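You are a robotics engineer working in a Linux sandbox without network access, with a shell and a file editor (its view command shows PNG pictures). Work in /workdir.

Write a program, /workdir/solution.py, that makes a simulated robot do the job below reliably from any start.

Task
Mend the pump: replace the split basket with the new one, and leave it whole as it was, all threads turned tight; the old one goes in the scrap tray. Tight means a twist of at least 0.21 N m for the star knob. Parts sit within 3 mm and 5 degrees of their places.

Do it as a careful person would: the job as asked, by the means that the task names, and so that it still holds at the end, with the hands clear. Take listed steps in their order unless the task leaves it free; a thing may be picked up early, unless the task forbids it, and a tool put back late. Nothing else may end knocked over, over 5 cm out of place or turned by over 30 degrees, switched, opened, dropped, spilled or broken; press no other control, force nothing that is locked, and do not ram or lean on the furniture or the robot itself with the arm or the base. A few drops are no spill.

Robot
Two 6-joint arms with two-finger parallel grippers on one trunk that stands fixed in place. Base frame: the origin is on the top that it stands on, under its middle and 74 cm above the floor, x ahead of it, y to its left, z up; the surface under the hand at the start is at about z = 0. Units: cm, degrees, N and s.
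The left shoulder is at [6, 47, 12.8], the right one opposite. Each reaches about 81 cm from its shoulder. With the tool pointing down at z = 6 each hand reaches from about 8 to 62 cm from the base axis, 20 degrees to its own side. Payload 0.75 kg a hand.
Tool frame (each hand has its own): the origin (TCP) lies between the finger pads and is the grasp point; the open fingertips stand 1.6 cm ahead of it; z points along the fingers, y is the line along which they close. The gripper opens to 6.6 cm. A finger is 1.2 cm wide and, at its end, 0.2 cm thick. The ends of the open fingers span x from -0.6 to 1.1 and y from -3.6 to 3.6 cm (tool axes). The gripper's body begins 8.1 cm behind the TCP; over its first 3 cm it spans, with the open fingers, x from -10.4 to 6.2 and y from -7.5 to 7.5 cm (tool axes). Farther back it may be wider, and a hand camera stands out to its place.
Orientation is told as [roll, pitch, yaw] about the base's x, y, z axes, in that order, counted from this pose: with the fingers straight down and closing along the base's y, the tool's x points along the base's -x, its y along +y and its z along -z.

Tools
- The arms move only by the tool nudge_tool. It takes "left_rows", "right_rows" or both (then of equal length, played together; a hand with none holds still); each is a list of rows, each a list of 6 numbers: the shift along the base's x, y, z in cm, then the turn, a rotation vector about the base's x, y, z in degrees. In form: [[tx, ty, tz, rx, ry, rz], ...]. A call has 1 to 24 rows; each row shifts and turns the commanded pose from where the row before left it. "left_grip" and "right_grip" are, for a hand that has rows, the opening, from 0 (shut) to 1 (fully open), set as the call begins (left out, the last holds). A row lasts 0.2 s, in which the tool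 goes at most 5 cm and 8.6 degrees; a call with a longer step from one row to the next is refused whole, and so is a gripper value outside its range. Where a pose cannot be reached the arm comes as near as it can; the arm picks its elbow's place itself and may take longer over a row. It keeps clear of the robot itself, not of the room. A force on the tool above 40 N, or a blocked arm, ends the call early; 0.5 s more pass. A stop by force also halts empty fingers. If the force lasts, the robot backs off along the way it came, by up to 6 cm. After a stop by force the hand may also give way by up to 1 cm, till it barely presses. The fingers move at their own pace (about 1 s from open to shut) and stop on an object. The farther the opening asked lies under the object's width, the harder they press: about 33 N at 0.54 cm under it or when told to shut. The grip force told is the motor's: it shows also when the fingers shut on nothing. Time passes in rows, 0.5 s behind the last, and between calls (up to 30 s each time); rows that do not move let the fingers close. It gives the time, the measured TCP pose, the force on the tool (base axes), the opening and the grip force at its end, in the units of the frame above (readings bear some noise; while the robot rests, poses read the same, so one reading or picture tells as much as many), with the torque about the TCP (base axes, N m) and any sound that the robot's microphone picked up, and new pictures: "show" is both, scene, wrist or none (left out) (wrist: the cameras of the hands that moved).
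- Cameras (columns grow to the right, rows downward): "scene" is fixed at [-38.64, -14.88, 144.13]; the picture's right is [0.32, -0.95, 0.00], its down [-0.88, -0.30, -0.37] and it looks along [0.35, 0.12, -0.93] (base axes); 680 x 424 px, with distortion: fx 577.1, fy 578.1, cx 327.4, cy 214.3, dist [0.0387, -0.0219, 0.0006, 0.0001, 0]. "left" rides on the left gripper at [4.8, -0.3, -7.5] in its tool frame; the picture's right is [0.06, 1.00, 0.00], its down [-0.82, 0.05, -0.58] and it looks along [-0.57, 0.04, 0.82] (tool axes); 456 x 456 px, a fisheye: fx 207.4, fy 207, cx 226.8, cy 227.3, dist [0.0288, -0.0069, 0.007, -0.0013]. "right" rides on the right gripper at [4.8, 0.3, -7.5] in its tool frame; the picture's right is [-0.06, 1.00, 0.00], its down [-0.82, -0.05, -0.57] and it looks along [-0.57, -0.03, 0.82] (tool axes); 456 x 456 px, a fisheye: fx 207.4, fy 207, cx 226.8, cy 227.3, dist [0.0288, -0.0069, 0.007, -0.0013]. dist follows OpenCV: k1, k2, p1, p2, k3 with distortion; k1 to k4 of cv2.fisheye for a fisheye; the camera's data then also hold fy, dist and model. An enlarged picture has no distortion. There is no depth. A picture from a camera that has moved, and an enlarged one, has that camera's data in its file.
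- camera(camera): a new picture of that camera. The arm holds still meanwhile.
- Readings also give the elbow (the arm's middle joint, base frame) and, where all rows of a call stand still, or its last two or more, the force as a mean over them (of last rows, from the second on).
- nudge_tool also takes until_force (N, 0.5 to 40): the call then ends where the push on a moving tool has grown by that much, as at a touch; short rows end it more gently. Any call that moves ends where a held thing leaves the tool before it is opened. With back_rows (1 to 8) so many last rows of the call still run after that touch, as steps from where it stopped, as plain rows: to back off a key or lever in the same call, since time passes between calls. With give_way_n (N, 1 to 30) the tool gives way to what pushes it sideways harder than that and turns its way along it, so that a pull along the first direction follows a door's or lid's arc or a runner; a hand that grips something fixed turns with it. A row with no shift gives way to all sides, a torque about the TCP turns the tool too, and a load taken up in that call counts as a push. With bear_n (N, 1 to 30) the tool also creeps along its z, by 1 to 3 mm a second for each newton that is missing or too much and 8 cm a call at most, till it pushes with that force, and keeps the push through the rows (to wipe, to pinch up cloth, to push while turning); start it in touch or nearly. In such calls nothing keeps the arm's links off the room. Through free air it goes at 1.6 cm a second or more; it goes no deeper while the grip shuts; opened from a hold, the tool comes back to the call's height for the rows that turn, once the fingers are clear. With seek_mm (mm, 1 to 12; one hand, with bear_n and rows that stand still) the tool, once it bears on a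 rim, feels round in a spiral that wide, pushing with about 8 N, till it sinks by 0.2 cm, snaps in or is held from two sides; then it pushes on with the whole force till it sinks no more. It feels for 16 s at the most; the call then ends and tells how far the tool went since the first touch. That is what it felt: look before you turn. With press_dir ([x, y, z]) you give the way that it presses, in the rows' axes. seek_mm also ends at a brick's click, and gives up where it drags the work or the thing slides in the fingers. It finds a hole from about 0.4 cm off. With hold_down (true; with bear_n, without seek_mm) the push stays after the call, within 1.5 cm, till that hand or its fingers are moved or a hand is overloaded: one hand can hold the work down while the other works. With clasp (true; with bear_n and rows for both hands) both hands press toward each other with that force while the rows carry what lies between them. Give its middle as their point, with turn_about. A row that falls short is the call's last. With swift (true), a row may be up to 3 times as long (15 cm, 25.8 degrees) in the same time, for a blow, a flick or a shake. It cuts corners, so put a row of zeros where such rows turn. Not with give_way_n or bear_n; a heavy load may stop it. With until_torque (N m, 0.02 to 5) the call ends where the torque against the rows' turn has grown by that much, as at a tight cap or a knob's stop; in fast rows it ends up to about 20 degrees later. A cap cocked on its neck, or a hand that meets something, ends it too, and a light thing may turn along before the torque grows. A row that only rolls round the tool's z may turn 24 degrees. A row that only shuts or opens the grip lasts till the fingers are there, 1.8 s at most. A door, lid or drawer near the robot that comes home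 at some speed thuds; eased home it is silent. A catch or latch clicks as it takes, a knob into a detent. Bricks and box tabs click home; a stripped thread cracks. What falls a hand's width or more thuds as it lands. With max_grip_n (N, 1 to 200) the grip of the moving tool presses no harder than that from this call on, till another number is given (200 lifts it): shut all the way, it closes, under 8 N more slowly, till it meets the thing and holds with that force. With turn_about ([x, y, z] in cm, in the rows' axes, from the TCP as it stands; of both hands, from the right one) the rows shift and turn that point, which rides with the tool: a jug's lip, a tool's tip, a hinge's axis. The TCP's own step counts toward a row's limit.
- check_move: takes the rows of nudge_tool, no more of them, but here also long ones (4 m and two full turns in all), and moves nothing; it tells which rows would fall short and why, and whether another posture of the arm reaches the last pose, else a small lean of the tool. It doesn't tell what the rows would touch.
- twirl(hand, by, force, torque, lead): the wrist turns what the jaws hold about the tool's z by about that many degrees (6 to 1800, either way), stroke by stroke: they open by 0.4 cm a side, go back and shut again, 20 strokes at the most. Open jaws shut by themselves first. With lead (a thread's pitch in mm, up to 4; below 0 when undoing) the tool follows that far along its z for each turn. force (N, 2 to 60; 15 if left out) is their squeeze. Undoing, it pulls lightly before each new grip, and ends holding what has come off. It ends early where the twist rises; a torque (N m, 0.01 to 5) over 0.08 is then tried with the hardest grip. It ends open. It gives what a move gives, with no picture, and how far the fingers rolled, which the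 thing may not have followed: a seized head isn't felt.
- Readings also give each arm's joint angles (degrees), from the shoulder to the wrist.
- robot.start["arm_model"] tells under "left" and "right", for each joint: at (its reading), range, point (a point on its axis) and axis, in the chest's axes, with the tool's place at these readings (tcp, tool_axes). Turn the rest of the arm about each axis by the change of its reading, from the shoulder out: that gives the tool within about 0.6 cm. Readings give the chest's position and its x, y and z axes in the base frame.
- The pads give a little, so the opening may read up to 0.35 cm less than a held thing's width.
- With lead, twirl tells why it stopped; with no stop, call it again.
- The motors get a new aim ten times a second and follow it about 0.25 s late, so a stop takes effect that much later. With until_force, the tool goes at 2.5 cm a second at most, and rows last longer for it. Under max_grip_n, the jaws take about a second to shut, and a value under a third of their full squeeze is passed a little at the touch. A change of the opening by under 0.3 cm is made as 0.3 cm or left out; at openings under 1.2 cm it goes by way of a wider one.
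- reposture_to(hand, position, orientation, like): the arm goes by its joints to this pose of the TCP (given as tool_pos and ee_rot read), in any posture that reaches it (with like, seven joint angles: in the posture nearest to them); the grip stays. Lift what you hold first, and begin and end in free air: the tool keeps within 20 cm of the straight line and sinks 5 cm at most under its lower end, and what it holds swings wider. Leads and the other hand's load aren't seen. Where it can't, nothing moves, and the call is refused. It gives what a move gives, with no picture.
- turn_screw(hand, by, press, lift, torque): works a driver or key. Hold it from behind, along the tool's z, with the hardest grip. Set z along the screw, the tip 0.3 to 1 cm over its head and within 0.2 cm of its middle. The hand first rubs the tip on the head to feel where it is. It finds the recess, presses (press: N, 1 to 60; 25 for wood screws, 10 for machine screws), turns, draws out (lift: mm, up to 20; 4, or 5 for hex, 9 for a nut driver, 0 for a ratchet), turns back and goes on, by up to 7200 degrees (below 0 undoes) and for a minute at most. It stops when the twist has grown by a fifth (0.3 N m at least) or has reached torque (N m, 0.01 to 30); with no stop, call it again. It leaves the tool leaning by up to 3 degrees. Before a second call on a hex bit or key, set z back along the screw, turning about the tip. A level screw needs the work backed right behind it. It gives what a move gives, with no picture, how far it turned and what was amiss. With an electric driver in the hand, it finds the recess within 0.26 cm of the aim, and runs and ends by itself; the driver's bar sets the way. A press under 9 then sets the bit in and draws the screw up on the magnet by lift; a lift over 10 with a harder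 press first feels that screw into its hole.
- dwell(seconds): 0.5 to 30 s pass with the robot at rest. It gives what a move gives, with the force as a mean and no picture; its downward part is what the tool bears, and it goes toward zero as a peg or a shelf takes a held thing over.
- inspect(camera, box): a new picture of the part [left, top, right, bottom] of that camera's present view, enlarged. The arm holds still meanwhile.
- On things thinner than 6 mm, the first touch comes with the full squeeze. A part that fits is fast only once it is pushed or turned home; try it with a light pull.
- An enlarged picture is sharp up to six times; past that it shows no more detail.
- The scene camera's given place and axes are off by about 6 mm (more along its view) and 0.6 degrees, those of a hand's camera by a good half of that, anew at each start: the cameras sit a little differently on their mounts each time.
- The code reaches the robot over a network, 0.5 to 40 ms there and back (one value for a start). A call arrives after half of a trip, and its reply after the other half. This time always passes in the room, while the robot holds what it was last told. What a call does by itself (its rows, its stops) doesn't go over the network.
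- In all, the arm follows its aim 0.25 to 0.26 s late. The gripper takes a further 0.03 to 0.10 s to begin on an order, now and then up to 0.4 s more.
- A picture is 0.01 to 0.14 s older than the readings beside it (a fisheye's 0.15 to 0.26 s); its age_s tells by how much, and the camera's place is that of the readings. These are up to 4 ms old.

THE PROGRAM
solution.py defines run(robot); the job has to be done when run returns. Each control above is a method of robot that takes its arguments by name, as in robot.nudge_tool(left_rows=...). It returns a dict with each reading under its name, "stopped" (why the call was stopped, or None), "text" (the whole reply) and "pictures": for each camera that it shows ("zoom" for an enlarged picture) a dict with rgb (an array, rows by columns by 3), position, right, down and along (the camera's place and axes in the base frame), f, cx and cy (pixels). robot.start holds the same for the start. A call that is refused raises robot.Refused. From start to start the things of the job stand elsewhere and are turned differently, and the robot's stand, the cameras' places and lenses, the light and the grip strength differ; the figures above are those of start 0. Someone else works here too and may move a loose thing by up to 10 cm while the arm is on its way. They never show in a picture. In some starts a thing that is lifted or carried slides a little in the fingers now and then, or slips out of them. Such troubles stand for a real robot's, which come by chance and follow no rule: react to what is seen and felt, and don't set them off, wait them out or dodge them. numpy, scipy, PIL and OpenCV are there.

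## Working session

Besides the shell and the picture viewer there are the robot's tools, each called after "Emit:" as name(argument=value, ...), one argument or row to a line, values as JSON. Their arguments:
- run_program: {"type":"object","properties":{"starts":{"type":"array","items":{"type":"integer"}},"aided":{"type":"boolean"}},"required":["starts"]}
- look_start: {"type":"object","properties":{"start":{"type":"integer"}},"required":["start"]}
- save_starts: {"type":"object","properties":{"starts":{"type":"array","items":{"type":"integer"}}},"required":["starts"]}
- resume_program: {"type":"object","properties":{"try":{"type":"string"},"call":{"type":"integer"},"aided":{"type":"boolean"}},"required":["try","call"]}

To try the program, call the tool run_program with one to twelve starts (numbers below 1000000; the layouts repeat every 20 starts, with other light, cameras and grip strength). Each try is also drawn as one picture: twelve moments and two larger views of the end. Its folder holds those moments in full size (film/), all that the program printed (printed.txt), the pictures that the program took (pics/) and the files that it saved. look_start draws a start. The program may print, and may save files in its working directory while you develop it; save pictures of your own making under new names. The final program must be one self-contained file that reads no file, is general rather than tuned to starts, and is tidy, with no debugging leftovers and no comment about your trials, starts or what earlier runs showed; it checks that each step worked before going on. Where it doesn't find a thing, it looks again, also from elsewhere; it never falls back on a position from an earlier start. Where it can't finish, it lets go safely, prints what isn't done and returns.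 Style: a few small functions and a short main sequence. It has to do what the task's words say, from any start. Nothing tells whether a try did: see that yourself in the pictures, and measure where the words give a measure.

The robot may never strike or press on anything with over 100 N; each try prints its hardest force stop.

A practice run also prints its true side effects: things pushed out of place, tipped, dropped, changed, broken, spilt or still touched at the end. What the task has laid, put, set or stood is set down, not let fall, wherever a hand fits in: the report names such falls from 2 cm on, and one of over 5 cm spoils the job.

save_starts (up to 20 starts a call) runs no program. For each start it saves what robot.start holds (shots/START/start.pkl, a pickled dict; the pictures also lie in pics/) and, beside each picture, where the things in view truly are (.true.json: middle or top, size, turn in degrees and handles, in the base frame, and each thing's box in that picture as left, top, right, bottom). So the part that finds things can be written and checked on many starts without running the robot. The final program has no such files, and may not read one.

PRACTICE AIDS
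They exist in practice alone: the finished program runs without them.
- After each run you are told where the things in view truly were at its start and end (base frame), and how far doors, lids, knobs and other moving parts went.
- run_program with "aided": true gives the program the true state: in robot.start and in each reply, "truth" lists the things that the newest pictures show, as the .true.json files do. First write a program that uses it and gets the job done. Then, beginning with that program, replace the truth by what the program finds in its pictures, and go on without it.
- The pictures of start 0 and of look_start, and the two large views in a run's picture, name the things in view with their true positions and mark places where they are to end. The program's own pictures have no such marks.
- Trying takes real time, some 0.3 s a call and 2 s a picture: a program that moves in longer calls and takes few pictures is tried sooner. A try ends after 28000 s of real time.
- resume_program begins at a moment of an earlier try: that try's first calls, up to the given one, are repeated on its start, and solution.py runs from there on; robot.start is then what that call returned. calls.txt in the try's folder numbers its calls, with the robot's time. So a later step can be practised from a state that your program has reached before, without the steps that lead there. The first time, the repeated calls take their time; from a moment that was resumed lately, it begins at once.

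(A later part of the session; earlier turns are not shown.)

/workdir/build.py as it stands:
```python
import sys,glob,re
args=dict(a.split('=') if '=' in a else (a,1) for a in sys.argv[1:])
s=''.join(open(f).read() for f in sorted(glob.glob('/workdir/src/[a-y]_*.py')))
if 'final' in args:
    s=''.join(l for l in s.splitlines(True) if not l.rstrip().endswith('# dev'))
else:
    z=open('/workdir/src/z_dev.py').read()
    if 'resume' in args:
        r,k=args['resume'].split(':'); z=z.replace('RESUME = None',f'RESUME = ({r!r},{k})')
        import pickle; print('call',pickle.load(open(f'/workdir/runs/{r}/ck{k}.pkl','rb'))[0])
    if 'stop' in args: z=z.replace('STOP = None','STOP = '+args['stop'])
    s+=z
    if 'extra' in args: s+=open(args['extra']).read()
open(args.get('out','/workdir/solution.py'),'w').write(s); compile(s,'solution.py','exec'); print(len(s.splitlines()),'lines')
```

```bash
cd /workdir; cat src/e_bench.py
```

```text
# ---------------------------------------------------------------- what is where

LOOKOUTS = [(20, 24, 33, 0), (6, 24, 30, 0), (24, 12, 28, 0), (28, 26, 33, -110), (16, 26, 33, 70), (4, 26, 33, -170)]
MATCH, FOLLOW = 0.65, 0.45  # share of its outline that shows a thing: one that is sought, one that is followed
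NEAR, WIDE = (8, 5, 3, 2), (20, 20, 14, 10, 6, 3, 2)  # pixels within which it is sought, round by round


@dataclass(eq=False)
class Part:
    name: str
    solids: list
    mark: tuple = ()          # shade, height and radii of the patch that it is spotted by
    period: int = 360         # it may be gripped and fitted turned by any multiple of this
    hold: float = 0           # height above its foot at which it is gripped
    width: float = 0          # its width there
    entry: tuple = ()         # heights above its seat at which it is lined up
    seat: np.ndarray = None   # its pose on the pump
    fitted: bool = False
    tilts: tuple = (0,)       # tilts at which it can rest on the table
    place: np.ndarray = None  # where it last stood on the table, or the room kept for it there


class Bench:
    def __init__(self, robot):
        self.hands = [Hand(robot, side) for side in ("left", "right")]
        self.knobs = [Part(f"{side} star knob", KNOB, (RED, 2.9, (0, 1.6)), 60, 3.8, 2.8, (4.7, 1.6), level(0, y, 13.3), True, (0, 73, 90, 180))
                      for side, y in (("left", STUD_Y), ("right", -STUD_Y))]
        self.lid = Part("lid", LID, (BLUE, 1.5, (0, 5.8)), 360, 5.35, 1.3, (4.7, 2.35), level(0, 0, 11.8), True)
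        self.old, self.new = [Part(name, basket(shade), (shade, 5, (inner, 4.5)), 15, 7.7, 1.6, (10, 6.8, 1.5), level(0, 0, 6.7), fitted)
                              for name, shade, inner, fitted in (("split basket", TAN, 0, True), ("new basket", WHITE, 3.7, False))]
        self.tray = Part("scrap tray", TRAY, (GREEN, 1.5, (0, 7)))
        self.leaflet = Part("leaflet", LEAFLET)
        self.parts = [*self.knobs, self.lid, self.old, self.new, self.tray, self.leaflet]

    def pump(self, but=None):
        outside = [part for part in (self.lid, *self.knobs) if part.fitted and part is not but]
        return PUMP + [solid for part in outside for solid in shifted(part.solids, part.seat)]

    def room(self, hand, points, but):
        """How far the points are from the nearest known thing."""
        loose = [(part.solids, part.place) for part in self.parts if part.place is not None and part is not but]
        things = [(self.pump(but), hand.pump()), (ROBOT, np.eye(4)), *loose]
        return np.min([solid.distance(apply(inv(T), points)) for solids, T in things for solid in solids], axis=0)

    def use(self, hand):
        """Get the other hand out of this one's way."""
        for other in self.hands:
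            if other is not hand:
                rest(other)
        return hand

    def nearest(self, part):
        """The hands, the one nearer to the part first."""
        return sorted(self.hands, key=lambda hand: norm(where(hand, part)[:2, 3] - hand.shoulder[:2]))


def where(hand, part):
    return hand.pump() @ part.seat if part.fitted else part.place


def station(hand, x, y, z, yaw):
    """A tool pose on the hand's own side."""
    return pointing((x, y * hand.outward, z), yaw * hand.outward)


def rest(hand):
    T = station(hand, 24, 38, 32, 0)
    if norm(step(hand.tool(), T)[:3]) > 3:
        hand.travel(T)


def views(hand):
    """Pictures from one lookout after another."""
    for lookout in LOOKOUTS:
        hand.travel(station(hand, *lookout), opening=None if hand.load else OPEN)
        yield hand.picture()


def measure(bench, hand, view, part, guess, spread, reaches=(12, *NEAR), about=None):
    """A part's pose near a guess, and the share of its outline that was found.

    spread is how far it may have shifted and turned, in the base's axes or those of the pose about.
    """
    about = pose(guess[:3, 3]) if about is None else about
    J = slopes(lambda e: gap(guess, about @ twist(e) @ inv(about) @ guess), 6) * spread
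    eye, others = inv(hand.camera()), hand.blinds(but=part)
    if part not in (bench.old, bench.new):  # these show inside the pot, which the model takes as solid
        others.append((bench.pump(but=part), eye @ hand.pump()))
    T, _, share = fit(view, part.solids, eye @ guess, J @ J.T, others, reaches, 0.1 if part in bench.knobs else 0.2)
    return inv(eye) @ T, share


def see_pump(bench, hand, view, reaches, start=None):
    hand.cov += np.diag(np.square([0.1] * 6 + [0] * 6 + [0.05, 0.05, 0.2]))
    return hand.sight(view, bench.pump(), lambda e: inv(hand.camera(e)) @ hand.pump(e), hand.blinds(), reaches, 0.3, FOLLOW if reaches is NEAR else MATCH - 0.05, start)


def see_load(bench, hand, view):
    """Correct the grip by how the load sits in the fingers."""
    T, share = measure(bench, hand, view, hand.load, hand.tool() @ hand.grip, (0.3, 0.1, 0.3, 1, 4, 1.5), about=hand.tool())
    if share > FOLLOW:
        hand.grip = inv(hand.tool()) @ T
    return share > FOLLOW


def look_at_pump(bench, hand):
    view = hand.picture()
    if not (see_pump(bench, hand, view, NEAR) or see_pump(bench, hand, view, WIDE)):
        find_pump(bench, hand, [hand.error[12:] + (x, y, 0) for x, y in product(range(-10, 11, 4), repeat=2)])
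        raise Failed("the pump was not where it had been")
    return view


def find_pump(bench, hand, places=()):
    """Roughly: at one of those places, or by a pair of red spots as far apart as its knobs."""
    for view in views(hand):
        pairs = permutations(spots(hand, view, RED, 16.8, (0, 1.6), 4), 2)
        spotted = [(*(a + b) / 2, np.degrees(np.arctan2(b[0] - a[0], a[1] - b[1])))
                   for a, b in pairs if abs(norm(a - b) - 2 * STUD_Y) < 6]
        starts = [inv(hand.camera()) @ level(x, y, 0, yaw) for x, y, yaw in (*spotted, *places)]
        fits = [fit(view, bench.pump(), T, (2, 2, 2, 5, 5, 5), hand.blinds(), WIDE, 0.5) for T in starts]
        T, _, share = max(fits, key=lambda f: f[2], default=(None, None, 0))
        if share > 0.75:
            hand.error[12:] = *(hand.camera() @ T)[:2, 3], yaw_of(hand.camera() @ T)
            hand.cov[12:, 12:] += np.diag([100, 100, 900])
            if see_pump(bench, hand, view, NEAR, T):
                return
    raise Failed(f"the {hand.side} hand cannot find the pump")


def calibrate(bench, hand):
    """Learn the hand's errors from the pump, seen from several sides, and from its own fingers."""
    find_pump(bench, hand)
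    over = hand.within_reach(hand.pump() @ station(hand, 0, STUD_Y, TRAVEL, 0))
    hand.travel(hand.tool() @ twist(0.4 * gap(hand.tool(), over)))
    see_pump(bench, hand, hand.picture(), WIDE)
    pictures = []
    for yaw in (0, 50, -70, 25, -35, -110):
        hand.travel(hand.within_reach(hand.pump() @ station(hand, 0, STUD_Y, TRAVEL, yaw)))
        view = hand.picture()
        if see_pump(bench, hand, view, WIDE):
            pictures.append(view.rgb)
        if len(pictures) >= 3:
            view.rgb = np.max(pictures, axis=0)  # only the fingers are dark in all of them
            if hand.sight(view, fingers(hand.width), lambda e: inv(hand.mount(e)), [], WIDE[2:], 0.1, 0.75):
                return
    raise Failed(f"the {hand.side} hand cannot be calibrated")


def resting(part, tilt):
    """The part's pose on the table at that tilt, with its mark over the origin."""
    R = turn([tilt, 0, 0])
    lowest = min((solid.points @ R[2]).min() for solid in part.solids)
    return pose((0, -R[1, 2] * part.mark[1], -lowest), R)


def guesses(bench, hand, view, part, floors):
    """Poses in which a part may rest, at those heights, on patches of its colour that no known thing accounts for."""
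    shade, height, radii = part.mark
    last, eye = 0 if part.place is None else yaw_of(part.place), hand.camera()[:3, 3]
    for floor, tilt in product(floors, part.tilts):
        T, span, rolls = raised(resting(part, tilt), floor), min(part.period, 180), [0]
        if tilt % 180:  # a knob on its side lies on two of its lobes or on one
            span, rolls = 360, [0, 30]
        yaws = [last + yaw for yaw in range(-180, 180, 10 if part is bench.lid else 30) if wrap(yaw, span) == yaw]
        z = apply(T, (0, 0, height))[2]
        clear = (spot for spot in spots(hand, view, shade, z, radii, 8, 0.12 if shade == RED else 0.02)
                 if bench.room(hand, np.linspace((*spot, z), eye), part).min() > 0.8
                 and (floor < 2 or bench.room(hand, (*spot, floor - 1.5), part) < 1.5))
        for spot, yaw, roll in product(islice(clear, 3), yaws, rolls):
            yield level(*spot, 0, yaw) @ T @ level(0, 0, 0, roll)


def locate(bench, hand, view, part, candidates, reaches=(12, *NEAR), askew=False):
    """Note the part's place if the picture shows it near one of the candidate poses."""
    found = []
    for guess in candidates:
        spread = (2, 2, 1.5, 12, 12) if askew else (1, 1, 0.05 if fallen(guess) else 0.4, 1, 1)
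        found.append((guess, *measure(bench, hand, view, part, guess, (*spread, 0.1 if part.period == 15 else 12), reaches)))
    guess, T, share = max(found, key=lambda f: f[2], default=(None, None, 0))
    if share > MATCH:
        part.place = T if askew else pose(T[:3, 3], spun(guess, step(guess, T)[5])[:3, :3])
        part.fitted = False
    return share > MATCH


def find(bench, hands, part, missed_in=None):
    """Look for a part from one place after another; one that has gone missing may lie askew or on the pump."""
    for hand in hands:
        for view in chain([missed_in] if missed_in else [], views(bench.use(hand))):
            reaches = WIDE if view is missed_in else (12, *NEAR)
            if locate(bench, hand, view, part, guesses(bench, hand, view, part, [0]), reaches):
                return
            if missed_in and locate(bench, hand, view, part, guesses(bench, hand, view, part, [1, 13]), WIDE, True):
                return
    raise Failed(f"the {part.name} is not to be found")


def see_leaflet(bench, hand, view):
    """Note where the leaflet stands if the picture shows its print."""
    shades = np.array([*PRINT.replace(" ", "")], float)
    shades -= shades.mean()
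    places, best = np.array(list(product(range(15, 60), range(-50, 50), [0]))), 0.7
    for yaw in range(-30, 31, 3):
        points = apply(level(0, 0, 0, yaw), PRINT_POINTS) + places[:, None]
        light = view.sample(view.project(apply(inv(hand.camera()), points))).mean(2)
        score = light @ shades / norm(shades) / (norm(light - light.mean(1, keepdims=True), axis=1) + 0.05)
        if score.max() > best:
            best, bench.leaflet.place = score.max(), level(*places[score.argmax()], yaw)


def bare_maps(bench, hand):
    """The hand's map of the bare table, filled in from one lookout after another."""
    if hand.load:
        yield hand.bare
    for seen, view in enumerate(views(hand)):
        hand.bare = np.maximum(hand.bare, bare_table(hand, view))
        see_leaflet(bench, hand, view)
        if seen:
            yield hand.bare


def free_place(bench, hand, part):
    """A pose on the bare table, clear of all else, at which the hand can leave a part as upright as may be."""
    grip = hand.grip if hand.load else proper_grip(hand, part)
    poses = [resting(part, tilt) for tilt in part.tilts]
    T = max(poses, key=lambda T: (abs((T @ inv(grip))[2, 1]) < 0.15, min(apply(T @ inv(grip), PALM)[:, 2].min(), 0.8)))
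    radius = max(norm(apply(T, solid.points)[:, :2], axis=1).max() for solid in part.solids)
    off = norm(GRID - station(hand, 16, 21, 0, 0)[:2, 3], axis=2)
    near = off < 26
    cells = GRID[near]
    for bare in bare_maps(bench, hand):
        low, high = (bench.room(hand, np.c_[cells, np.full(len(cells), z)], part) for z in (1, 12))
        spare = np.minimum(bare[near], low - 2) - radius
        merit = np.minimum(spare, 6) + np.minimum(high, 13) - 0.15 * off[near]
        for margin, yaw_step, cell_step in ((2, 30, 4), (0.8, 15, 2.5)):
            score = np.where(spare > margin / 2, merit, -np.inf)
            while np.isfinite(score.max()):
                cell = cells[score.argmax()]
                with suppress(Failed):
                    return handy(bench, hand, part, level(*cell) @ T, grip, yaw_step, parking=margin)
                score[norm(cells - cell, axis=1) < cell_step] = -np.inf
    raise Failed(f"there is no room for the {part.name}")
```

```bash
cd /workdir; cat src/f_job.py src/z_dev.py
```

```text
# ---------------------------------------------------------------- handling

PITCH, THREAD = 0.1, 0.6  # a knob's rise for each turn, and from its seat to the start of the thread
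TIGHT = 0.3               # twist given to a knob beyond what it takes to spin it


def grip_at(part, tilt, yaw, lean):
    """The pose of a part resting at that tilt, in the axes of a tool that takes it with that yaw and lean."""
    T = resting(part, tilt)
    height = {0: part.hold, 180: 0.8}.get(tilt, 2.96 if yaw % 180 else 1.8)  # a fallen knob's stem, head or middle
    return inv(pointing(apply(T, (0, 0, height)), yaw, lean) @ pose((0, 0, -0.7 if tilt else 0))) @ T


def proper_grip(hand, part):
    """The grip for fitting a part; for a basket the tool leans as far as it must to reach over the pot."""
    for lean in range(0, 40, 5):
        grip = grip_at(part, 0, 0, -lean)
        over = level(*(hand.pump() @ part.seat)[:2, 3], TRAVEL - part.hold)
        if part.period > 15 or hand.stretch(spun(over, hand.bearing(over)) @ inv(grip)) < REACH - 0.5:
            break
    return grip


def effort(bench, hand, part, tool, wrist=0, margin=0.3):
    """How ill a tool pose suits the hand; infinite where it does not fit, or has twice led to trouble."""
    q, above, top = hand.joints(tool), raised(tool, 6), hand.aloft(tool)
    if not (abs(q[3]) < 110 and 15 < q[4] < 122 and abs(q[5]) < 145):
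        return np.inf
    cost = 20 * norm(top[:2, 3] - tool[:2, 3]) + abs(hand.wrist(tool) - wrist) / 10
    if tool[2, 3] > 12:
        return cost
    way = [tool, raised(tool, 3), *(above @ twist(t * gap(above, top)) for t in (0, 0.2, 0.4, 0.6))]
    room = bench.room(hand, np.concatenate([apply(T, GRIPPER) for T in way]), part).min()
    mishaps = sum(norm(step(T, tool)[:2]) < 2 and abs(wrap(yaw_of(T) - yaw_of(tool))) < 12 for T in hand.mishaps)
    return cost + 20 * max(0, 3 - room) if room > margin and mishaps < 2 else np.inf


def easiest(hand, part, options):
    """Of (effort, the part's pose, grip), the pose and grip of the best that the arm can get to."""
    for cost, T, grip in sorted(options, key=lambda option: option[0])[:10]:
        tool = T @ inv(grip)
        if cost < np.inf and hand.can_pass([hand.aloft(hand.tool()), hand.aloft(tool), tool]):
            return T, grip
    raise Failed(f"the {hand.side} hand cannot get at the {part.name}'s place")


def on_stud(part, T):
    return part.solids is KNOB and T[2, 3] > 12 and not fallen(T)


def grips(bench, hand, part, place, makeshift=False):
    """Ways to take a part, as (effort, its pose, grip).

    A fallen knob is taken with a lean, so that it can be turned up by a right angle.
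    Makeshift grips only serve to move a part out of a tight spot.
    """
    tilt = min(part.tilts, key=lambda tilt: abs(tilt - tilt_of(place)))
    roll = level(0, 0, 0, np.degrees(np.arctan2(*place[2, :2])) if tilt % 180 else 0)
    ways = [(-90, 37), (90, -52)] if tilt else []
    if makeshift:
        ways = product(range(0, 360, 90 if tilt else 180), (-25, 0, 25))
    for grip in [grip_at(part, tilt, *way) @ roll for way in ways] or [proper_grip(hand, part)]:
        for yaw in range(0, 360, 360 if tilt % 180 else part.period):
            T = place @ level(0, 0, 0, yaw)
            yield effort(bench, hand, part, T @ inv(grip), -90 * on_stud(part, T)), T, grip


def choose_grip(bench, hand, part):
    place = where(hand, part)
    with suppress(Failed):
        return easiest(hand, part, grips(bench, hand, part, place))
    return easiest(hand, part, [] if part.fitted else grips(bench, hand, part, place, True))


def handy(bench, hand, part, place, grip, period, wrist=0, parking=0):
    """The part's place, turned by the multiple of period that suits the hand putting it there.

    Parking asks for that much room round the hand, and for a way to take the part again.
    """
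    options = []
    for T in (spun(place, yaw) for yaw in range(0, 360, period)):
        cost = effort(bench, hand, part, T @ inv(grip), wrist, parking or 0.3)
        if parking and cost < np.inf:
            cost += min(option[0] for option in grips(bench, hand, part, T))
        options.append((cost, T, grip))
    return easiest(hand, part, options)[0]


def approach(bench, hand, part):
    """Bring the open hand over a part, going after it if it has been moved; gives its pose and the grip."""
    for _ in range(6):
        T, grip = choose_grip(bench, hand, part)
        hand.travel(raised(T @ inv(grip), 4 if part.fitted else 6), opening=part.width + 2.4)
        view = look_at_pump(bench, hand) if part.fitted else hand.picture()
        if part.fitted:
            T = spun(where(hand, part), yaw_of(T) - yaw_of(where(hand, part)))
            seen, share = measure(bench, hand, view, part, T, (0.5, 0.5, 0.3, 1, 1, 0.1 if part.period == 15 else 10))
            if share > FOLLOW and norm(gap(T, seen)[:3]) < 0.8:
                return spun(T, gap(T, seen)[5]), grip
        if part.fitted or fallen(T) or not locate(bench, hand, view, part, [T]):
            find(bench, [hand], part, view)
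        for cost, T, grip in chain(grips(bench, hand, part, part.place), grips(bench, hand, part, part.place, True)):
            e = step(hand.tool(), T @ inv(grip))
            if cost < np.inf and norm(e[:2]) < 1.5 and norm(e[3:]) < 12:
                return T, grip
    raise Failed(f"the {part.name} does not stay in sight")


def close_on(hand, part, within=0.6):
    hand.nudge([STILL], opening=0)
    if abs(hand.width - part.width) > within:
        raise Failed(f"the fingers did not close on the {part.name}")


def take(bench, hand, part):
    place, grip = approach(bench, hand, part)
    T = place @ inv(grip)
    T = raised(T, max(0, 0.15 - apply(T, fingers(0)[0].points)[:, 2].min()))  # keeps the fingertips off the table
    hand.settle(raised(T, 2.2), 0.2)
    hand.settle(T)
    close_on(hand, part, 1.7 if fallen(place) else 0.6)
    if on_stud(part, place):
        unscrew(hand, part, T)
    hand.shift(8 if part.period == 15 and part.fitted else 3)
    hand.load, hand.grip, hand.makeshift = part, grip, norm(gap(grip, proper_grip(hand, part))[3:]) > 12
    part.place, part.fitted = place, False
    hand.move(hand.aloft(hand.tool()))
    see_load(bench, hand, hand.picture())


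def let_go(hand):
    part, hand.load = hand.load, None
    part.place = hand.tool() @ hand.grip
    hand.nudge([STILL], opening=part.width + 2.4)


def stand(bench, hand, T):
    """Set the load down at T on the table or in the tray, and see that it stays there."""
    part = hand.load
    hand.travel(raised(T @ inv(hand.grip), 5))
    see_load(bench, hand, hand.picture())
    hand.settle(raised(T @ inv(hand.grip), 1.2), 0.3)
    if hand.sink(raised(T @ inv(hand.grip), -0.7)) > 1.5:
        raise Failed(f"something is in the way of the {part.name}")
    let_go(hand)
    hand.shift(5)
    view, part.place = hand.picture(), T
    if not locate(bench, hand, view, part, [T]):
        find(bench, [hand], part, view)
    if norm(step(T, part.place)[:2]) > 2 or fallen(part.place) > fallen(T):
        raise Failed(f"the {part.name} does not stay where it was put")


def scrap(bench, hand):
    """Stand the load in the middle of the tray, and see that the tray is still round it."""
    part, tray = hand.load, bench.tray

    def check_tray():
        view, before = hand.picture(), tray.place
        if not locate(bench, hand, view, tray, [before], (16, 12, *NEAR)):
            find(bench, [hand], tray)
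        if norm(step(before, tray.place)[:2]) > 2:
            raise Failed("the scrap tray was not where it had been")

    T = handy(bench, hand, part, level(*tray.place[:2, 3], 0.4), hand.grip, 15)
    hand.travel(raised(T @ inv(hand.grip), 5))
    check_tray()
    stand(bench, hand, T)
    check_tray()


def lower_into_seat(bench, hand):
    """Line the load up with its seat by the camera and lower it; a knob is felt onto its stud."""
    part, knob = hand.load, hand.load in bench.knobs
    seat = handy(bench, hand, part, hand.pump() @ part.seat, hand.grip, part.period, 100 * knob)
    part.seat = inv(hand.pump()) @ seat

    def tool(height):
        return hand.pump() @ raised(part.seat, height) @ inv(hand.grip)

    hand.travel(tool(part.entry[0]))
    for height in (*part.entry[1:], part.entry[-1]):
        if not see_load(bench, hand, look_at_pump(bench, hand)):
            raise Failed(f"the {part.name} cannot be made out in the fingers")
        hand.settle(tool(height))
    above = hand.sink(tool(THREAD * knob))
    if knob and above > 0.3:
        hand.nudge([STILL], bear_n=8, seek_mm=4)
        above = step(tool(THREAD), hand.tool())[2]
    if above > (0.3 if knob else 0.45) or norm(step(tool(0), hand.tool())[:2]) > 0.6:
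        raise Failed(f"the {part.name} does not go into its seat")


def check_seat(bench, hand, part):
    view = look_at_pump(bench, hand)
    T, share = measure(bench, hand, view, part, where(hand, part), (0.3, 0.3, 0.5, 3, 3, 5))
    if share < FOLLOW or norm(gap(where(hand, part), T)[:3]) > 0.3 or tilt_of(T) > 5:
        raise Failed(f"the {part.name} does not sit right")


def install(bench, hand):
    part = hand.load
    lower_into_seat(bench, hand)
    let_go(hand)
    part.fitted, part.place = True, None
    if part in bench.knobs:
        screw_on(hand, part)
    hand.shift(5)
    check_seat(bench, hand, part)


# ---------------------------------------------------------------- threads

def regrip(hand, knob, T):
    """Open, turn the hand back to T or as near to it as the knob's lobes allow, and grip again."""
    back = hand.wrist(T) - hand.wrist(hand.tool())
    odd = wrap(back, knob.period)
    hand.nudge([STILL], opening=knob.width + 1.8)
    hand.move(raised(spun(T, -back), 0.8))  # clear of the lid
    if hand.roll(back - odd, until_torque=0.6)["stopped"]:
        raise Failed(f"the fingers caught on something beside the {knob.name}")
    hand.settle(spun(T, -odd), 0.15)
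    close_on(hand, knob)


def unscrew(hand, knob, T):
    """Undo a gripped knob by half turns, till it follows a light pull."""
    for stroke in range(1, 20):
        hand.roll(180)
        if hand.shift(0.5) > 0.28:
            return
        regrip(hand, knob, raised(T, stroke * PITCH / 2))
    raise Failed(f"the {knob.name} does not come off")


def wind_up(hand, idle):
    """Turn on in small steps; True when the twist has come to TIGHT."""
    for _ in range(10):
        hand.roll(-4)
        if hand.moment > idle + TIGHT:
            return True
    return False


def screw_on(hand, knob):
    """Turn a knob that rests on its stud by half turns till it is tight, pressing at first."""
    T, idle = where(hand, knob) @ pointing((0, 0, knob.hold)), [0.1]
    for stroke in range(20):
        regrip(hand, knob, raised(T, max(0, THREAD - stroke * PITCH / 2)))
        if stroke < 3:
            hand.shift(-0.3)
        if not hand.roll(-180, 23 if stroke < 9 else 8, until_torque=0.15)["stopped"]:
            idle.append(hand.moment)
        elif wind_up(hand, np.median(idle)):
            knob.seat = spun(knob.seat, yaw_of(hand.tool()) - yaw_of(T))
            hand.nudge([STILL], opening=knob.width + 2.2)
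            return
    raise Failed(f"the {knob.name} does not get tight")


# ---------------------------------------------------------------- the job

def transfer(bench, hand, part, put):
    """Take a part and put it somewhere, beginning again where something goes wrong."""
    bench.use(hand)
    for attempt in range(9):
        try:
            if not hand.load:
                take(bench, hand, part)
            if not hand.makeshift:
                return put(bench, hand)
            stand(bench, hand, free_place(bench, hand, part))
        except Failed as trouble:
            print(f"Trouble: {trouble}.")
            hand.mishaps.append(hand.tool())
            hand.makeshift |= attempt % 3 == 2
            if not hand.load:
                hand.nudge([STILL], opening=part.width + 2.2)
            with suppress(Failed):
                hand.move(hand.aloft(hand.tool()))
                if attempt % 3 == 2 and not (hand.load or part.fitted):
                    find(bench, [hand], part, hand.picture())
    raise Failed(f"the {part.name} could not be moved")


def keep_room(bench, part):
    """Pick a part's place on the table, and tell which hand is to take it there."""
    for hand in bench.nearest(part):
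        with suppress(Failed):
            part.place = free_place(bench, bench.use(hand), part)
            return hand
    raise Failed(f"there is no room for the {part.name}")


def park(bench, part):
    hand, place = keep_room(bench, part), part.place
    transfer(bench, hand, part, lambda bench, hand: stand(bench, hand, place))


def withdraw(bench, hand):
    """Leave any load in a free place, or else where it was taken, and go clear."""
    if hand.load:
        place = hand.load.place
        with suppress(Failed):
            place = free_place(bench, hand, hand.load)
        with suppress(Failed):
            stand(bench, hand, place)
    rest(hand)


def survey(bench):
    for hand in bench.hands:
        calibrate(bench, bench.use(hand))
    find(bench, bench.hands[::-1], bench.tray)
    find(bench, bench.hands, bench.new)
    keep_room(bench, bench.lid)


def steps(bench):
    yield "find the things", lambda: survey(bench)
    for part in (*bench.knobs, bench.lid):
        yield f"take off the {part.name}", lambda part=part: park(bench, part)
    yield "scrap the split basket", lambda: transfer(bench, bench.nearest(bench.tray)[0], bench.old, scrap)
    for part in (bench.new, bench.lid, *bench.knobs):
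        yield f"fit the {part.name}", lambda part=part: transfer(bench, bench.nearest(part)[0], part, install)


def run(robot):
    bench = Bench(robot)
    todo = list(steps(bench))
    try:
        while todo:
            todo[0][1]()
            todo.pop(0)
        print("The pump is mended.")
    except (Failed, robot.Refused) as trouble:
        print(f"Stopped: {trouble}. Not done: {', '.join(name for name, _ in todo)}.")
    for hand in bench.hands:
        with suppress(Failed, robot.Refused):
            withdraw(bench, hand)


# ================================================================ DEV TAIL
import pickle, traceback, time, os
np.set_printoptions(precision=2, suppress=True, linewidth=200)
INFO = {}; CALLS = []; PICS = []; TEXT = []; D = dict(depth=0, base=0, t=0, truth=None, bench=None, seen={})
def say(*a):
    TEXT.append('%4d %5.1f ' % (D['base'] + len(CALLS), D['t']) + '  ' * D['depth'] + ' '.join(map(str, a)))
class Spy:
    def __init__(s, robot): s._r = robot; s.start = robot.start; s.Refused = robot.Refused; D['truth'] = robot.start.get('truth')
    def __getattr__(s, n):
        f = getattr(s._r, n)
        def g(**kw):
            r = f(**kw); CALLS.append((n, kw, {k: v for k, v in r.items() if k != 'pictures'}))
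            D['truth'] = r.get('truth') or D['truth']; D['t'] = r.get('time_s', D['t'])
            if r.get('stopped'): say('!! stopped', r['stopped'])
            if n == 'check_move' and 'every row is in reach' not in r: say('check:', r['text'][:170])
            odd = [l for l in r['text'].split('\n') if any(w in l.lower() for w in ('sound', 'heard', 'short', 'thud', 'click', 'crack'))]
            if odd and n != 'check_move': say('!!', ' | '.join(odd)[:200])
            return r
        return g
_vi = View.__init__
def _view_init(self, picture):
    _vi(self, picture); self.log = dict(pic=picture, fits=[], call=D['base'] + len(CALLS), truth=D['truth'], n=len(PICS)); PICS.append(self.log)
View.__init__ = _view_init
_pic = Hand.picture
def _picture(self):
    v = _pic(self); v.log.update(state=snapshot(D['bench']), side=self.side); return v
Hand.picture = _picture
_fit = fit
def fit(view, solids, guess, spread, others, reaches, spacing, start=None):
    INFO.clear(); T, cov, share = _fit(view, solids, guess, spread, others, reaches, spacing, start)
    view.log['fits'].append(dict(INFO, share=share, T=T, guess=guess, n=len(solids))); INFO['share'] = share; INFO['pic'] = view.log['n']
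    return T, cov, share
def snapshot(b):
    return dict(hands=[{k: (v.name if k == 'load' and v else v.copy() if hasattr(v, 'copy') and k != 'bare' else v) for k, v in vars(h).items() if k != 'robot'} for h in b.hands],
                parts=[{k: getattr(p, k) for k in ('seat', 'fitted', 'place')} for p in b.parts])
def revive(state, robot):
    init = Hand.__init__; Hand.__init__ = lambda *a: None; b = Bench(robot); Hand.__init__ = init
    for p, d in zip(b.parts, state['parts']): vars(p).update(d)
    for h, d in zip(b.hands, state['hands']):
        h.bare = np.ones(GRID.shape[:2]); h.makeshift = False; h.mishaps = []; vars(h).update(d); h.robot = robot; h.load = next((p for p in b.parts if p.name == d['load']), None)
    return b
def short(x):
    if isinstance(x, Hand): return x.side
    if isinstance(x, Part): return x.name
    if isinstance(x, np.ndarray) and x.shape == (4, 4): return '(%.2f %.2f %.2f y%.0f t%.1f)' % (*x[:3, 3], yaw_of(x), min(tilt_of(x), 180 - tilt_of(x)))
    if isinstance(x, (float, np.floating)): return '%.2f' % x
    if isinstance(x, tuple): return ' '.join(short(y) for y in x)
    return str(x) if isinstance(x, (int, bool, np.bool_)) else ''
def true_state():
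    out = []
    for t in D['truth'] or []:
        if t['name'] in ('star knob', 'strainer lid', 'new basket', 'split basket', 'scrap tray', 'pool pump'):
            out.append((t['name'], t['centre'], t['foot_top_z'][0], t['yaw'], t['tilt']))
    new = [o for o in out if repr(o) not in D['seen']]; D['seen'] = {repr(o) for o in out} | {k for k in D['seen'] if not any(o[0] in k for o in out)}
    if new: say('   TRUE', '; '.join('%s %s foot %s yaw %s tilt %s' % o for o in new))
def traced(name, owner=None, nest=True):
    f = getattr(owner, name) if owner else globals()[name]
    def g(*a, **k):
        head = name + ' ' + ' '.join(filter(None, map(short, a)))
        if nest: say(head); D['depth'] += 1
        try: r = f(*a, **k)
        except Exception as e:
            say('FAILED', name, e); raise
        finally: D['depth'] -= nest
        hand = next((x for x in a if isinstance(x, Hand)), None)
        if not nest and not (name == 'measure' and D.get('quiet')): say(name if name != 'measure' else head.split(' (')[0], '->', short(r), EXTRA.get(name, lambda *a: '')(hand, a, r))
        if name in ('let_go', 'take', 'stand', 'install', 'find', 'close_on', 'see_load', 'sink', 'approach'): true_state()
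        return r
    setattr(owner, name, g) if owner else globals().__setitem__(name, g)
_locate = locate
def locate(bench, hand, view, part, candidates, *a):
    D['quiet'] = True; n = len(view.log['fits']); r = _locate(bench, hand, view, part, candidates, *a); D['quiet'] = False
    S = sorted([f['share'] for f in view.log['fits'][n:]])[::-1]
    say('locate', part.name, 'pic%d' % view.log['n'], len(S), np.array(S[:4]), r and '%s tilt %.0f' % (short(part.place), tilt_of(part.place))); return r
EXTRA = dict(see_pump=lambda h, a, r: 'q%.2f pic%d tool %s' % (INFO['share'], INFO['pic'], short(inv(h.pump()) @ h.tool())),
             measure=lambda h, a, r: 'pic%d d %s' % (INFO['pic'], gap(a[4], r[0])),
             see_load=lambda h, a, r: 'off %s' % gap(np.eye(4), h.grip @ inv(proper_grip(h, h.load))), easiest=lambda h, a, r: 'tool %s q %s' % (short(r[0] @ inv(r[1])), h.joints(r[0] @ inv(r[1])).round()),
             close_on=lambda h, a, r: 'w %.2f %s' % (h.width, short(inv(h.pump()) @ h.tool())),
             roll=lambda h, a, r: 'by %.0f q6 %.0f M %.2f' % (a[1], h.q[5], h.moment),
             sink=lambda h, a, r: 'e %s F %s' % (step(a[1], h.tool()), CALLS[-1][2][h.side + '_contact_force']),
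             settle=lambda h, a, r: 'e %s' % step(a[1], h.tool()),
             sight=lambda h, a, r: 'q%.2f err %s' % (INFO['share'], h.error))
for n in ('calibrate', 'find_pump', 'find', 'free_place', 'take', 'approach', 'stand', 'scrap', 'install', 'lower_into_seat', 'check_seat', 'unscrew', 'screw_on', 'transfer'): traced(n)
EXTRA['see_leaflet'] = lambda h, a, r: short(a[0].leaflet.place)
for n in ('see_leaflet', 'let_go', 'measure', 'see_pump', 'see_load', 'easiest', 'close_on'): traced(n, nest=False)
for n in ('sink', 'roll', 'settle', 'shift'): traced(n, Hand, nest=False)
RESUME = None  #RESUME
STOP = None  #STOP
_steps, _run, _Bench = steps, run, Bench
def steps(bench):
    D['bench'] = bench
    for k, (name, action) in enumerate(_steps(bench)):
        def act(k=k, name=name, action=action):
            pickle.dump((D['base'] + len(CALLS), snapshot(bench)), open(f'ck{k}.pkl', 'wb')); say('=== STEP', k, name); action()
            if k == 0: say('fingers', ['%.2f' % f['share'] for p in PICS for f in p['fits'] if f['n'] == 5]); say('errors', *[h.error for h in bench.hands])
        if (not RESUME or k >= RESUME[1]) and (STOP is None or k <= STOP): yield name, act
def run(robot):
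    global Bench
    robot = Spy(robot); t0 = time.process_time()
    if RESUME:
        D['base'], state = pickle.load(open(f'/workdir/runs/{RESUME[0]}/ck{RESUME[1]}.pkl', 'rb')); b = revive(state, robot); Bench = lambda r: b
    try: _run(robot)
    except Exception: traceback.print_exc(); TEXT.append(traceback.format_exc())
    finally:
        print('t %.0f cpu %.0f calls %d pics %d' % (D['t'], time.process_time() - t0, len(CALLS), len(PICS)))
        open('log.txt', 'w').write('\n'.join(TEXT) + '\n'); pickle.dump(CALLS, open('calls.pkl', 'wb')); pickle.dump(PICS, open('pics.pkl', 'wb'))
```

```bash
cd /workdir; for r in runs/039_start*; do echo "== $r"; grep -n "roll ->" $r/log.txt | awk '/by -4 /{printf "%s ", $NF; n=1; next} /by -180/{ if(n){printf "\n"; n=0}; printf "[%s] ", $NF}' ; echo; done; ls runs/039_start114; cat runs/039_start114/printed.txt | tail -30
```

```text
== runs/039_start112
[0.06] [0.07] [0.08] [0.06] [0.06] [0.07] [0.08] [0.09] [0.06] [0.08] [0.04] [0.05] [0.07] [0.12] [0.08] [0.07] [0.07] [0.08] [0.08] [0.06] [0.06] [0.07] [0.13] [0.06] [0.10] [0.11] [0.11] [0.12] [0.10] [0.15] [0.15] [0.11] [0.15] [0.10] [0.13] [0.12] [0.07] [-0.43] 0.54 
[0.10] [0.11] [0.11] [0.11] [0.08] [0.11] [0.14] [0.11] [0.11] [0.10] [0.12] [0.10] [-0.30] 0.39 0.42 
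== runs/039_start113
[0.08] [0.07] [0.10] [0.07] [0.11] [0.06] [0.11] [0.11] [0.09] [0.08] [0.12] [0.11] [0.07] [0.08] [0.12] [0.08] [0.09] [0.11] [0.07] [0.11] [0.04] [0.06] [0.06] [0.06] [0.13] [0.19] [0.13] [0.10] [0.13] [0.10] [0.09] [0.09] [0.08] [0.11] [0.10] [0.20] [-0.45] 0.52 
[0.07] [0.04] [0.10] [0.10] [0.12] [0.11] [0.12] [0.08] [0.14] [0.13] [0.10] [0.07] [-0.30] 0.32 0.46 
== runs/039_start114
[0.10] [0.09] [0.09] [0.08] [0.07] [0.08] [0.12] [0.09] [0.10] [0.09] [0.08] [0.07] [0.12] [0.02] [0.10] [0.08] [0.08] [0.13] [0.07] [0.07] [0.09] [0.07] [0.10] [0.09] [0.10] [0.15] [0.12] [0.08] [0.11] [0.12] [0.08] [0.13] [0.10] [0.12] [0.14] [0.14] [-0.31] 0.38 0.44 
[0.18] [0.13] [0.08] [0.11] [0.10] [0.11] [0.10] [0.13] [0.07] [0.10] [0.11] [0.12] [-0.32] 0.39 0.44 
== runs/039_start115
[0.08] [0.09] [0.08] [0.08] [0.05] [0.08] [0.07] [0.08] [0.08] [0.11] [0.07] [0.07] [0.08] [0.05] [0.13] [0.08] [0.10] [0.10] [0.09] [0.08] [0.12] [0.11] [0.09] [0.07] [0.10] [0.11] [0.12] [0.07] [0.09] [0.13] [0.12] [0.11] [0.08] [0.08] [0.12] [0.09] [0.11] [0.10] [-0.27] 0.38 0.43 
[0.12] [0.11] [0.13] [0.13] [0.13] [0.14] [0.17] [0.08] [0.15] [0.11] [0.14] [0.16] [-0.35] 0.40 0.42 0.49 
== runs/039_start116
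[0.10] [0.08] [0.11] [0.10] [0.09] [0.12] [0.13] [0.12] [0.09] [0.06] [0.11] [0.12] [0.09] [0.10] [0.14] [0.05] [0.11] [0.11] [0.07] [0.08] [0.09] [0.13] [0.11] [0.10] [0.13] [0.12] [0.11] [0.14] [0.09] [0.10] [0.08] [0.11] [0.09] [0.13] [0.12] [0.13] [-0.29] 0.41 0.41 0.50 
[0.10] [0.06] [0.12] [0.16] [0.14] [0.12] [0.12] [0.15] [0.19] [0.12] [0.13] [0.13] [-0.35] 0.40 0.48 
== runs/039_start117
[0.07] [0.12] [0.11] [0.10] [0.08] [0.08] [0.09] [0.09] [0.08] [0.09] [0.06] [0.10] [0.08] [0.03] [0.04] [0.08] [0.04] [0.10] [0.09] [0.06] [0.06] [0.06] [0.08] [0.05] [0.08] [0.06] [0.09] [0.13] [0.14] [0.11] [0.12] [0.12] [0.04] [0.11] [0.07] [0.11] [0.10] [0.13] [-0.32] 0.39 0.39 0.51 
[0.12] [0.10] [0.11] [0.10] [0.11] [0.10] [0.09] [0.11] [0.07] [0.13] [0.10] [0.10] [-0.34] 0.43 
== runs/039_start118
[0.03] [0.08] [0.05] [0.08] [0.04] [0.09] [0.06] [0.09] [0.07] [0.10] [0.04] [0.06] [0.08] [0.08] [0.13] [0.10] [0.11] [0.07] [0.11] [0.10] [0.10] [0.12] [0.09] [0.13] [0.12] [0.08] [0.09] [0.09] [0.07] [0.11] [0.06] [0.08] [0.07] [0.05] [0.08] [0.10] [0.10] [0.16] [-0.31] 0.43 
[0.13] [0.11] [0.15] [0.09] [0.10] [0.14] [0.17] [0.15] [0.17] [0.12] [0.10] [0.19] [-0.43] 0.53 
== runs/039_start119
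[0.07] [0.08] [0.05] [0.08] [0.09] [0.07] [0.05] [0.08] [0.08] [0.09] [0.08] [0.12] [0.08] [0.07] [0.05] [0.05] [0.05] [0.11] [0.10] [0.06] [0.04] [0.08] [0.06] [0.09] [0.10] [0.12] [0.11] [0.10] [0.13] [0.14] [0.09] [0.13] [0.09] [0.11] [0.10] [0.09] [-0.30] 0.42 
[0.10] [0.07] [0.10] [0.17] [0.08] [0.11] [0.08] [0.13] [0.14] [0.09] [0.10] [0.13] [-0.26] 0.33 0.38 0.44 
== runs/039_start123
[0.10] [0.13] [0.12] [0.09] [0.08] [0.10] [0.10] [0.12] [0.10] [0.11] [0.11] [0.09] [0.05] [0.07] [0.07] [0.05] [0.09] [0.07] [0.08] [0.06] [0.07] [0.10] [0.02] [0.06] [0.13] [0.12] [0.12] [0.11] [0.13] [0.11] [0.15] [0.14] [0.16] [0.15] [0.13] [0.15] [-0.39] 0.43 0.49 
[0.11] [0.09] [0.09] [0.05] [0.09] [0.07] [0.13] [0.15] [0.09] [0.09] [0.09] [0.15] [-0.28] 0.34 0.40 
== runs/039_start124
[0.08] [0.06] [0.08] [0.06] [0.09] [0.06] [0.09] [0.04] [0.07] [0.06] [0.07] [0.10] [0.09] [0.08] [0.12] [0.10] [0.06] [0.07] [0.11] [0.10] [0.14] [0.11] [0.08] [0.06] [0.12] [0.11] [0.13] [0.10] [0.11] [0.11] [0.10] [0.09] [0.08] [0.15] [0.12] [0.29] [-0.40] 0.53 
[0.13] [0.13] [0.12] [0.10] [0.15] [0.08] [0.06] [0.08] [0.12] [0.14] [0.13] [0.15] [-0.36] 0.37 0.45 
== runs/039_start125
[0.09] [0.15] [0.10] [0.06] [0.09] [0.09] [0.10] [0.07] [0.08] [0.10] [0.11] [0.08] [0.10] [0.08] [0.09] [0.09] [0.06] [0.09] [0.10] [0.07] [0.09] [0.11] [0.09] [0.12] [0.06] [0.11] [0.16] [0.15] [0.14] [0.13] [0.15] [0.14] [0.15] [0.13] [0.11] [0.15] [0.18] [0.12] [-0.31] 0.42 0.47 
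[0.11] [0.18] [0.11] [0.12] [0.10] [0.16] [0.16] [0.14] [0.13] [0.17] [0.15] [0.18] [-0.32] 0.38 0.47 
== runs/039_start131
[0.07] [0.07] [0.08] [0.05] [0.04] [0.13] [0.09] [0.07] [0.07] [0.07] [0.06] [0.06] [0.16] [0.12] [0.10] [0.07] [0.07] [0.07] [0.08] [0.09] [0.10] [0.10] [0.07] [0.12] [0.08] [0.10] [0.11] [0.11] [0.10] [0.13] [0.10] [0.09] [0.08] [0.10] [0.11] [0.10] [-0.27] 0.35 0.41 
[0.08] [0.10] [0.14] [0.11] [0.12] [0.11] [0.10] [0.10] [0.12] [0.15] [0.12] [0.17] [-0.33] 0.42 
calls.pkl
calls.txt
ck0.pkl
ck1.pkl
ck2.pkl
ck3.pkl
ck4.pkl
ck5.pkl
ck6.pkl
ck7.pkl
ck8.pkl
film
film.png
log.txt
pics
pics.pkl
printed.txt
solution.py
The pump is mended.
t 826 cpu 33 calls 655 pics 59
```

```bash
cd /workdir; ls dev; cat dev/x_top.py; cat dev/x_drop.py; cat dev/x_drop2.py; cat dev/sub.py; cat shots/0/pics/000_scene.true.json 2>/dev/null | head -c 3000
```

```text
a2.py
a3.py
arm1.py
b1.py
b2.py
b3.py
ba.py
ba1.pkl
c.py
common.py
core.py
cur.py
dv.py
e1.py
e10.py
e11.py
e12.py
e13.py
e2.py
e3.py
e4.py
e5.py
e6.py
e7.py
e8.py
e9.py
hand.py
kin.py
lay.py
leaf.pkl
lib0.py
model0.py
moved.py
play.py
plot.py
shapes.py
spy.py
sub.py
t1.py
t2.py
t3.py
t4.py
t5.py
t6.py
tri.py
v.py
vis.py
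x1.py
x2.py
x_drop.py
x_drop2.py
x_top.py

_steps0 = _steps
def _steps(bench):
    S = list(_steps0(bench))
    yield from S[:6]
    rng = np.random.default_rng(int(abs(bench.hands[0].seat[0, 3]) * 1e5))
    def trial(k):
        part = bench.lid if k == 0 else bench.knobs[k % 2]
        hand = bench.use(bench.nearest(part)[0])
        home = part.place
        take(bench, hand, part)
        for _ in range(300):
            a, d = rng.uniform(0, 6.28), rng.uniform(5, 11); xy = home[:2, 3] + d * np.array([np.cos(a), np.sin(a)])
            if k == 0:
                P = level(*xy, 0, rng.uniform(0, 360)); tool = P @ inv(hand.grip)
                if bench.room(hand, np.array([[*xy, 1]]), part)[0] > 8.5 and hand.bare[tuple(((xy - GRID[0, 0]) / CELL).astype(int))] > 6 and effort(bench, hand, part, tool) < np.inf and (effort(bench, hand, part, tool) > 40 or _ > 200): break
            else:
                tool = pointing((*xy, 4.3), rng.uniform(0, 360), -45)
                if bench.room(hand, np.array([[*xy, 1]]), part)[0] > 3.5 and hand.bare[tuple(((xy - GRID[0, 0]) / CELL).astype(int))] > 3 and effort(bench, hand, part, tool, 0, 1) < np.inf and hand.can_pass([hand.aloft(tool), tool]): break
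        hand.travel(raised(tool, 4)); hand.move(tool); hand.load = None; hand.nudge([STILL], opening=6); hand.shift(6); hand.picture()
        part.place = home
        t = min((t for t in D['truth'] if t['name'] in ('star knob', 'strainer lid')), key=lambda t: norm(t['centre'][:2] - xy)); t0 = D['t']
        transfer(bench, hand, part, install if k == 0 else lambda bench, hand: stand(bench, hand, free_place(bench, hand, part)))
        print('topple', k, t['centre'], t['tilt'], t['yaw'], 'took %.0f' % (D['t'] - t0))
    for k in range(5):
        yield 'topple', lambda k=k: trial(k)

_steps0 = _steps
def _steps(bench):
    S = list(_steps0(bench))
    yield from S[:3]
    rng = np.random.default_rng(int(abs(bench.hands[0].seat[0, 3]) * 1e5))
    def trial(k):
        hand = bench.use(bench.nearest(bench.lid)[0]) if k == 0 else D['hand']; D['hand'] = hand
        part = bench.lid
        place, grip = approach(bench, hand, part)
        T = place @ inv(grip); hand.settle(raised(T, 2.2), 0.2); hand.settle(T); close_on(hand, part, part.width)
        hand.shift(3); part.place, part.fitted = place, False
        A = hand.aloft(hand.tool()); up = rng.uniform(0.3, 1.0)
        hand.move(hand.tool() @ twist(up * gap(hand.tool(), A)))
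        hand.nudge([[*rng.normal(0, 0.15, 2), 0.3, 0, 0, 0]] * 2, opening=1.7); hand.nudge([STILL], opening=3.7); hand.move(hand.aloft(hand.tool())); hand.picture()
        t = [t for t in D['truth'] if t['name'] == 'strainer lid']
        print('drop', k, '%.1f' % (hand.tool()[2, 3] - T[2, 3]), 'up %.2f' % up, t and (t[0]['centre'], t[0]['tilt'], t[0]['yaw']))
        transfer(bench, hand, part, install)
    for k in range(4):
        yield 'drop', lambda k=k: trial(k)

_steps0 = _steps
def _steps(bench):
    S = list(_steps0(bench))
    yield from S[:4]
    rng = np.random.default_rng(int(abs(bench.hands[0].seat[0, 3]) * 1e5))
    def trial(k):
        part = bench.lid
        hand = bench.use(bench.nearest(part)[0])
        if k == 0: D['home'] = part.place
        place, grip = approach(bench, hand, part)
        T = place @ inv(grip); hand.settle(raised(T, 2.2), 0.2); hand.settle(T); close_on(hand, part, part.width)
        hand.shift(3); part.place, part.fitted = place, False
        up = rng.uniform(10, 18); tilt = rng.normal(0, 6, 2)
        hand.move(raised(T, up) @ twist([0, 0, 0, *tilt, 0]))
        hand.nudge([[*rng.normal(0, 0.15, 2), 1, 0, 0, 0]] * 2, opening=1.7); hand.nudge([STILL], opening=3.7); hand.move(hand.aloft(hand.tool())); hand.picture()
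        t = [t for t in D['truth'] if t['name'] == 'strainer lid']
        print('drop', k, 'up %.0f' % up, tilt.round(), place[:2, 3].round(1), t and (t[0]['centre'], t[0]['tilt'], t[0]['yaw']))
        transfer(bench, hand, part, lambda bench, hand: stand(bench, hand, handy(bench, hand, part, D['home'], hand.grip, 30, parking=True)))
    for k in range(6):
        yield 'drop', lambda k=k: trial(k)
def sub(p,*pairs):
    p='/workdir/src/'+p; s=open(p).read()
    for a,b in pairs:
        assert s.count(a)==1,(p,a,s.count(a)); s=s.replace(a,b)
    open(p,'w').write(s)
def func(p,name,text,method=False):
    import re
    p='/workdir/src/'+p; s=open(p).read(); ind='    ' if method else ''
    a=s.index('\n'+ind+'def '+name+'(')+1
    m=re.search(r'\n\n    def |\n\n\n' if method else r'\n\n\n',s[a:]); b=a+m.start() if m else len(s)-1
    s=s[:a]+text.strip('\n')+s[b:] if text else s[:a-(1 if method else 2)]+s[b+1:]
    open(p,'w').write(s)
{"time_s": 0.0, "things": [{"name": "new basket", "centre": [4.8, 16.5, 4.0], "size": [8.8, 8.8, 8.0], "yaw": -175.0, "tilt": 0, "foot_top_z": [0.0, 8.0], "box": [252, 213, 271, 244]}, {"name": "strainer lid", "centre": [16.0, -1.0, 14.4], "size": [16.0, 11.4, 5.2], "yaw": -90.0, "tilt": 0, "foot_top_z": [11.8, 17.0], "box": [317, 172, 381, 217]}, {"name": "star knob", "centre": [16.0, 5.8, 15.1], "size": [2.9, 3.4, 3.6], "yaw": -90.0, "tilt": 0, "foot_top_z": [13.3, 16.9], "box": [316, 174, 330, 189]}, {"name": "star knob", "centre": [16.0, -7.8, 15.1], "size": [2.9, 3.4, 3.6], "yaw": -90.0, "tilt": 0, "foot_top_z": [13.3, 16.9], "box": [370, 190, 384, 205]}, {"name": "poolpump scrap", "top": [10.4, -25.5, 0.4], "size": [16.4, 14.4], "yaw": -95.0}, {"name": "pool pump", "centre": [26.4, -1.0, 7.3], "size": [16.0, 38.4, 14.6], "yaw": -90.0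, "tilt": 0, "foot_top_z": [0.0, 14.6], "box": [317, 99, 401, 238]}, {"name": "pool pump leaflet", "centre": [39.7, 31.5, 13.3], "size": [42.0, 19.3, 26.5], "yaw": -88.0, "tilt": 0, "foot_top_z": [0.0, 26.5], "box": [183, 9, 347, 154]}, {"name": "scrap tray", "centre": [10.4, -25.5, 1.4], "size": [17.0, 15.0, 2.8], "yaw": -95.0, "tilt": 0, "foot_top_z": [0.0, 2.8], "box": [391, 222, 474, 301]}]}
```

```bash
cd /workdir; python3 build.py final out=/tmp/final.py; awk 'length>120{print FILENAME":"NR": "length": "$0}' /tmp/final.py; python3 -m pyflakes /tmp/final.py 2>&1 | head; ls pics | head -50; grep -n "see_leaflet" runs/039_start114/log.txt
```

```text
1150 lines
/tmp/final.py:197: 125:         drum(DARK, 5, (4, 25), (0, 6.8), "x", sharp=False), drum(DARK, (5.3, 5.3, 4.35), (23.5, 28.65, 29.7), (0, 6.8), "x"),
/tmp/final.py:591: 144:         self.knobs = [Part(f"{side} star knob", KNOB, (RED, 2.9, (0, 1.6)), 60, 3.8, 2.8, (4.7, 1.6), level(0, y, 13.3), True, (0, 73, 90, 180))
/tmp/final.py:594: 137:         self.old, self.new = [Part(name, basket(shade), (shade, 5, (inner, 4.5)), 15, 7.7, 1.6, (10, 6.8, 1.5), level(0, 0, 6.7), fitted)
/tmp/final.py:595: 132:                               for name, shade, inner, fitted in (("split basket", TAN, 0, True), ("new basket", WHITE, 3.7, False))]
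/tmp/final.py:660: 168:     return hand.sight(view, bench.pump(), lambda e: inv(hand.camera(e)) @ hand.pump(e), hand.blinds(), reaches, 0.3, FOLLOW if reaches is NEAR else MATCH - 0.05, start)
/tmp/final.py:665: 124:     T, share = measure(bench, hand, view, hand.load, hand.tool() @ hand.grip, (0.3, 0.1, 0.3, 1, 4, 1.5), about=hand.tool())
/tmp/final.py:744: 125:         found.append((guess, *measure(bench, hand, view, part, guess, (*spread, 0.1 if part.period == 15 else 12), reaches)))
python3.13: No module named pyflakes
a.png
lay.png
m.png
m2.png
mont0.png
mont1.png
sc.png
21:  52  71.1   see_leaflet ->  (37.00 40.00 0.00 y-21 t0.0)
22:  55  75.0   see_leaflet ->  (36.00 40.00 0.00 y-21 t0.0)
28:  60  79.9   see_leaflet ->  (37.00 40.00 0.00 y-21 t0.0)
29:  63  83.6   see_leaflet ->  (36.00 40.00 0.00 y-21 t0.0)
117: 177 222.6   see_leaflet ->  (36.00 40.00 0.00 y-21 t0.0)
118: 181 227.1   see_leaflet ->  (36.00 40.00 0.00 y-21 t0.0)
206: 299 369.4   see_leaflet ->  (37.00 40.00 0.00 y-21 t0.0)
207: 302 373.6   see_leaflet ->  (36.00 40.00 0.00 y-18 t0.0)
```

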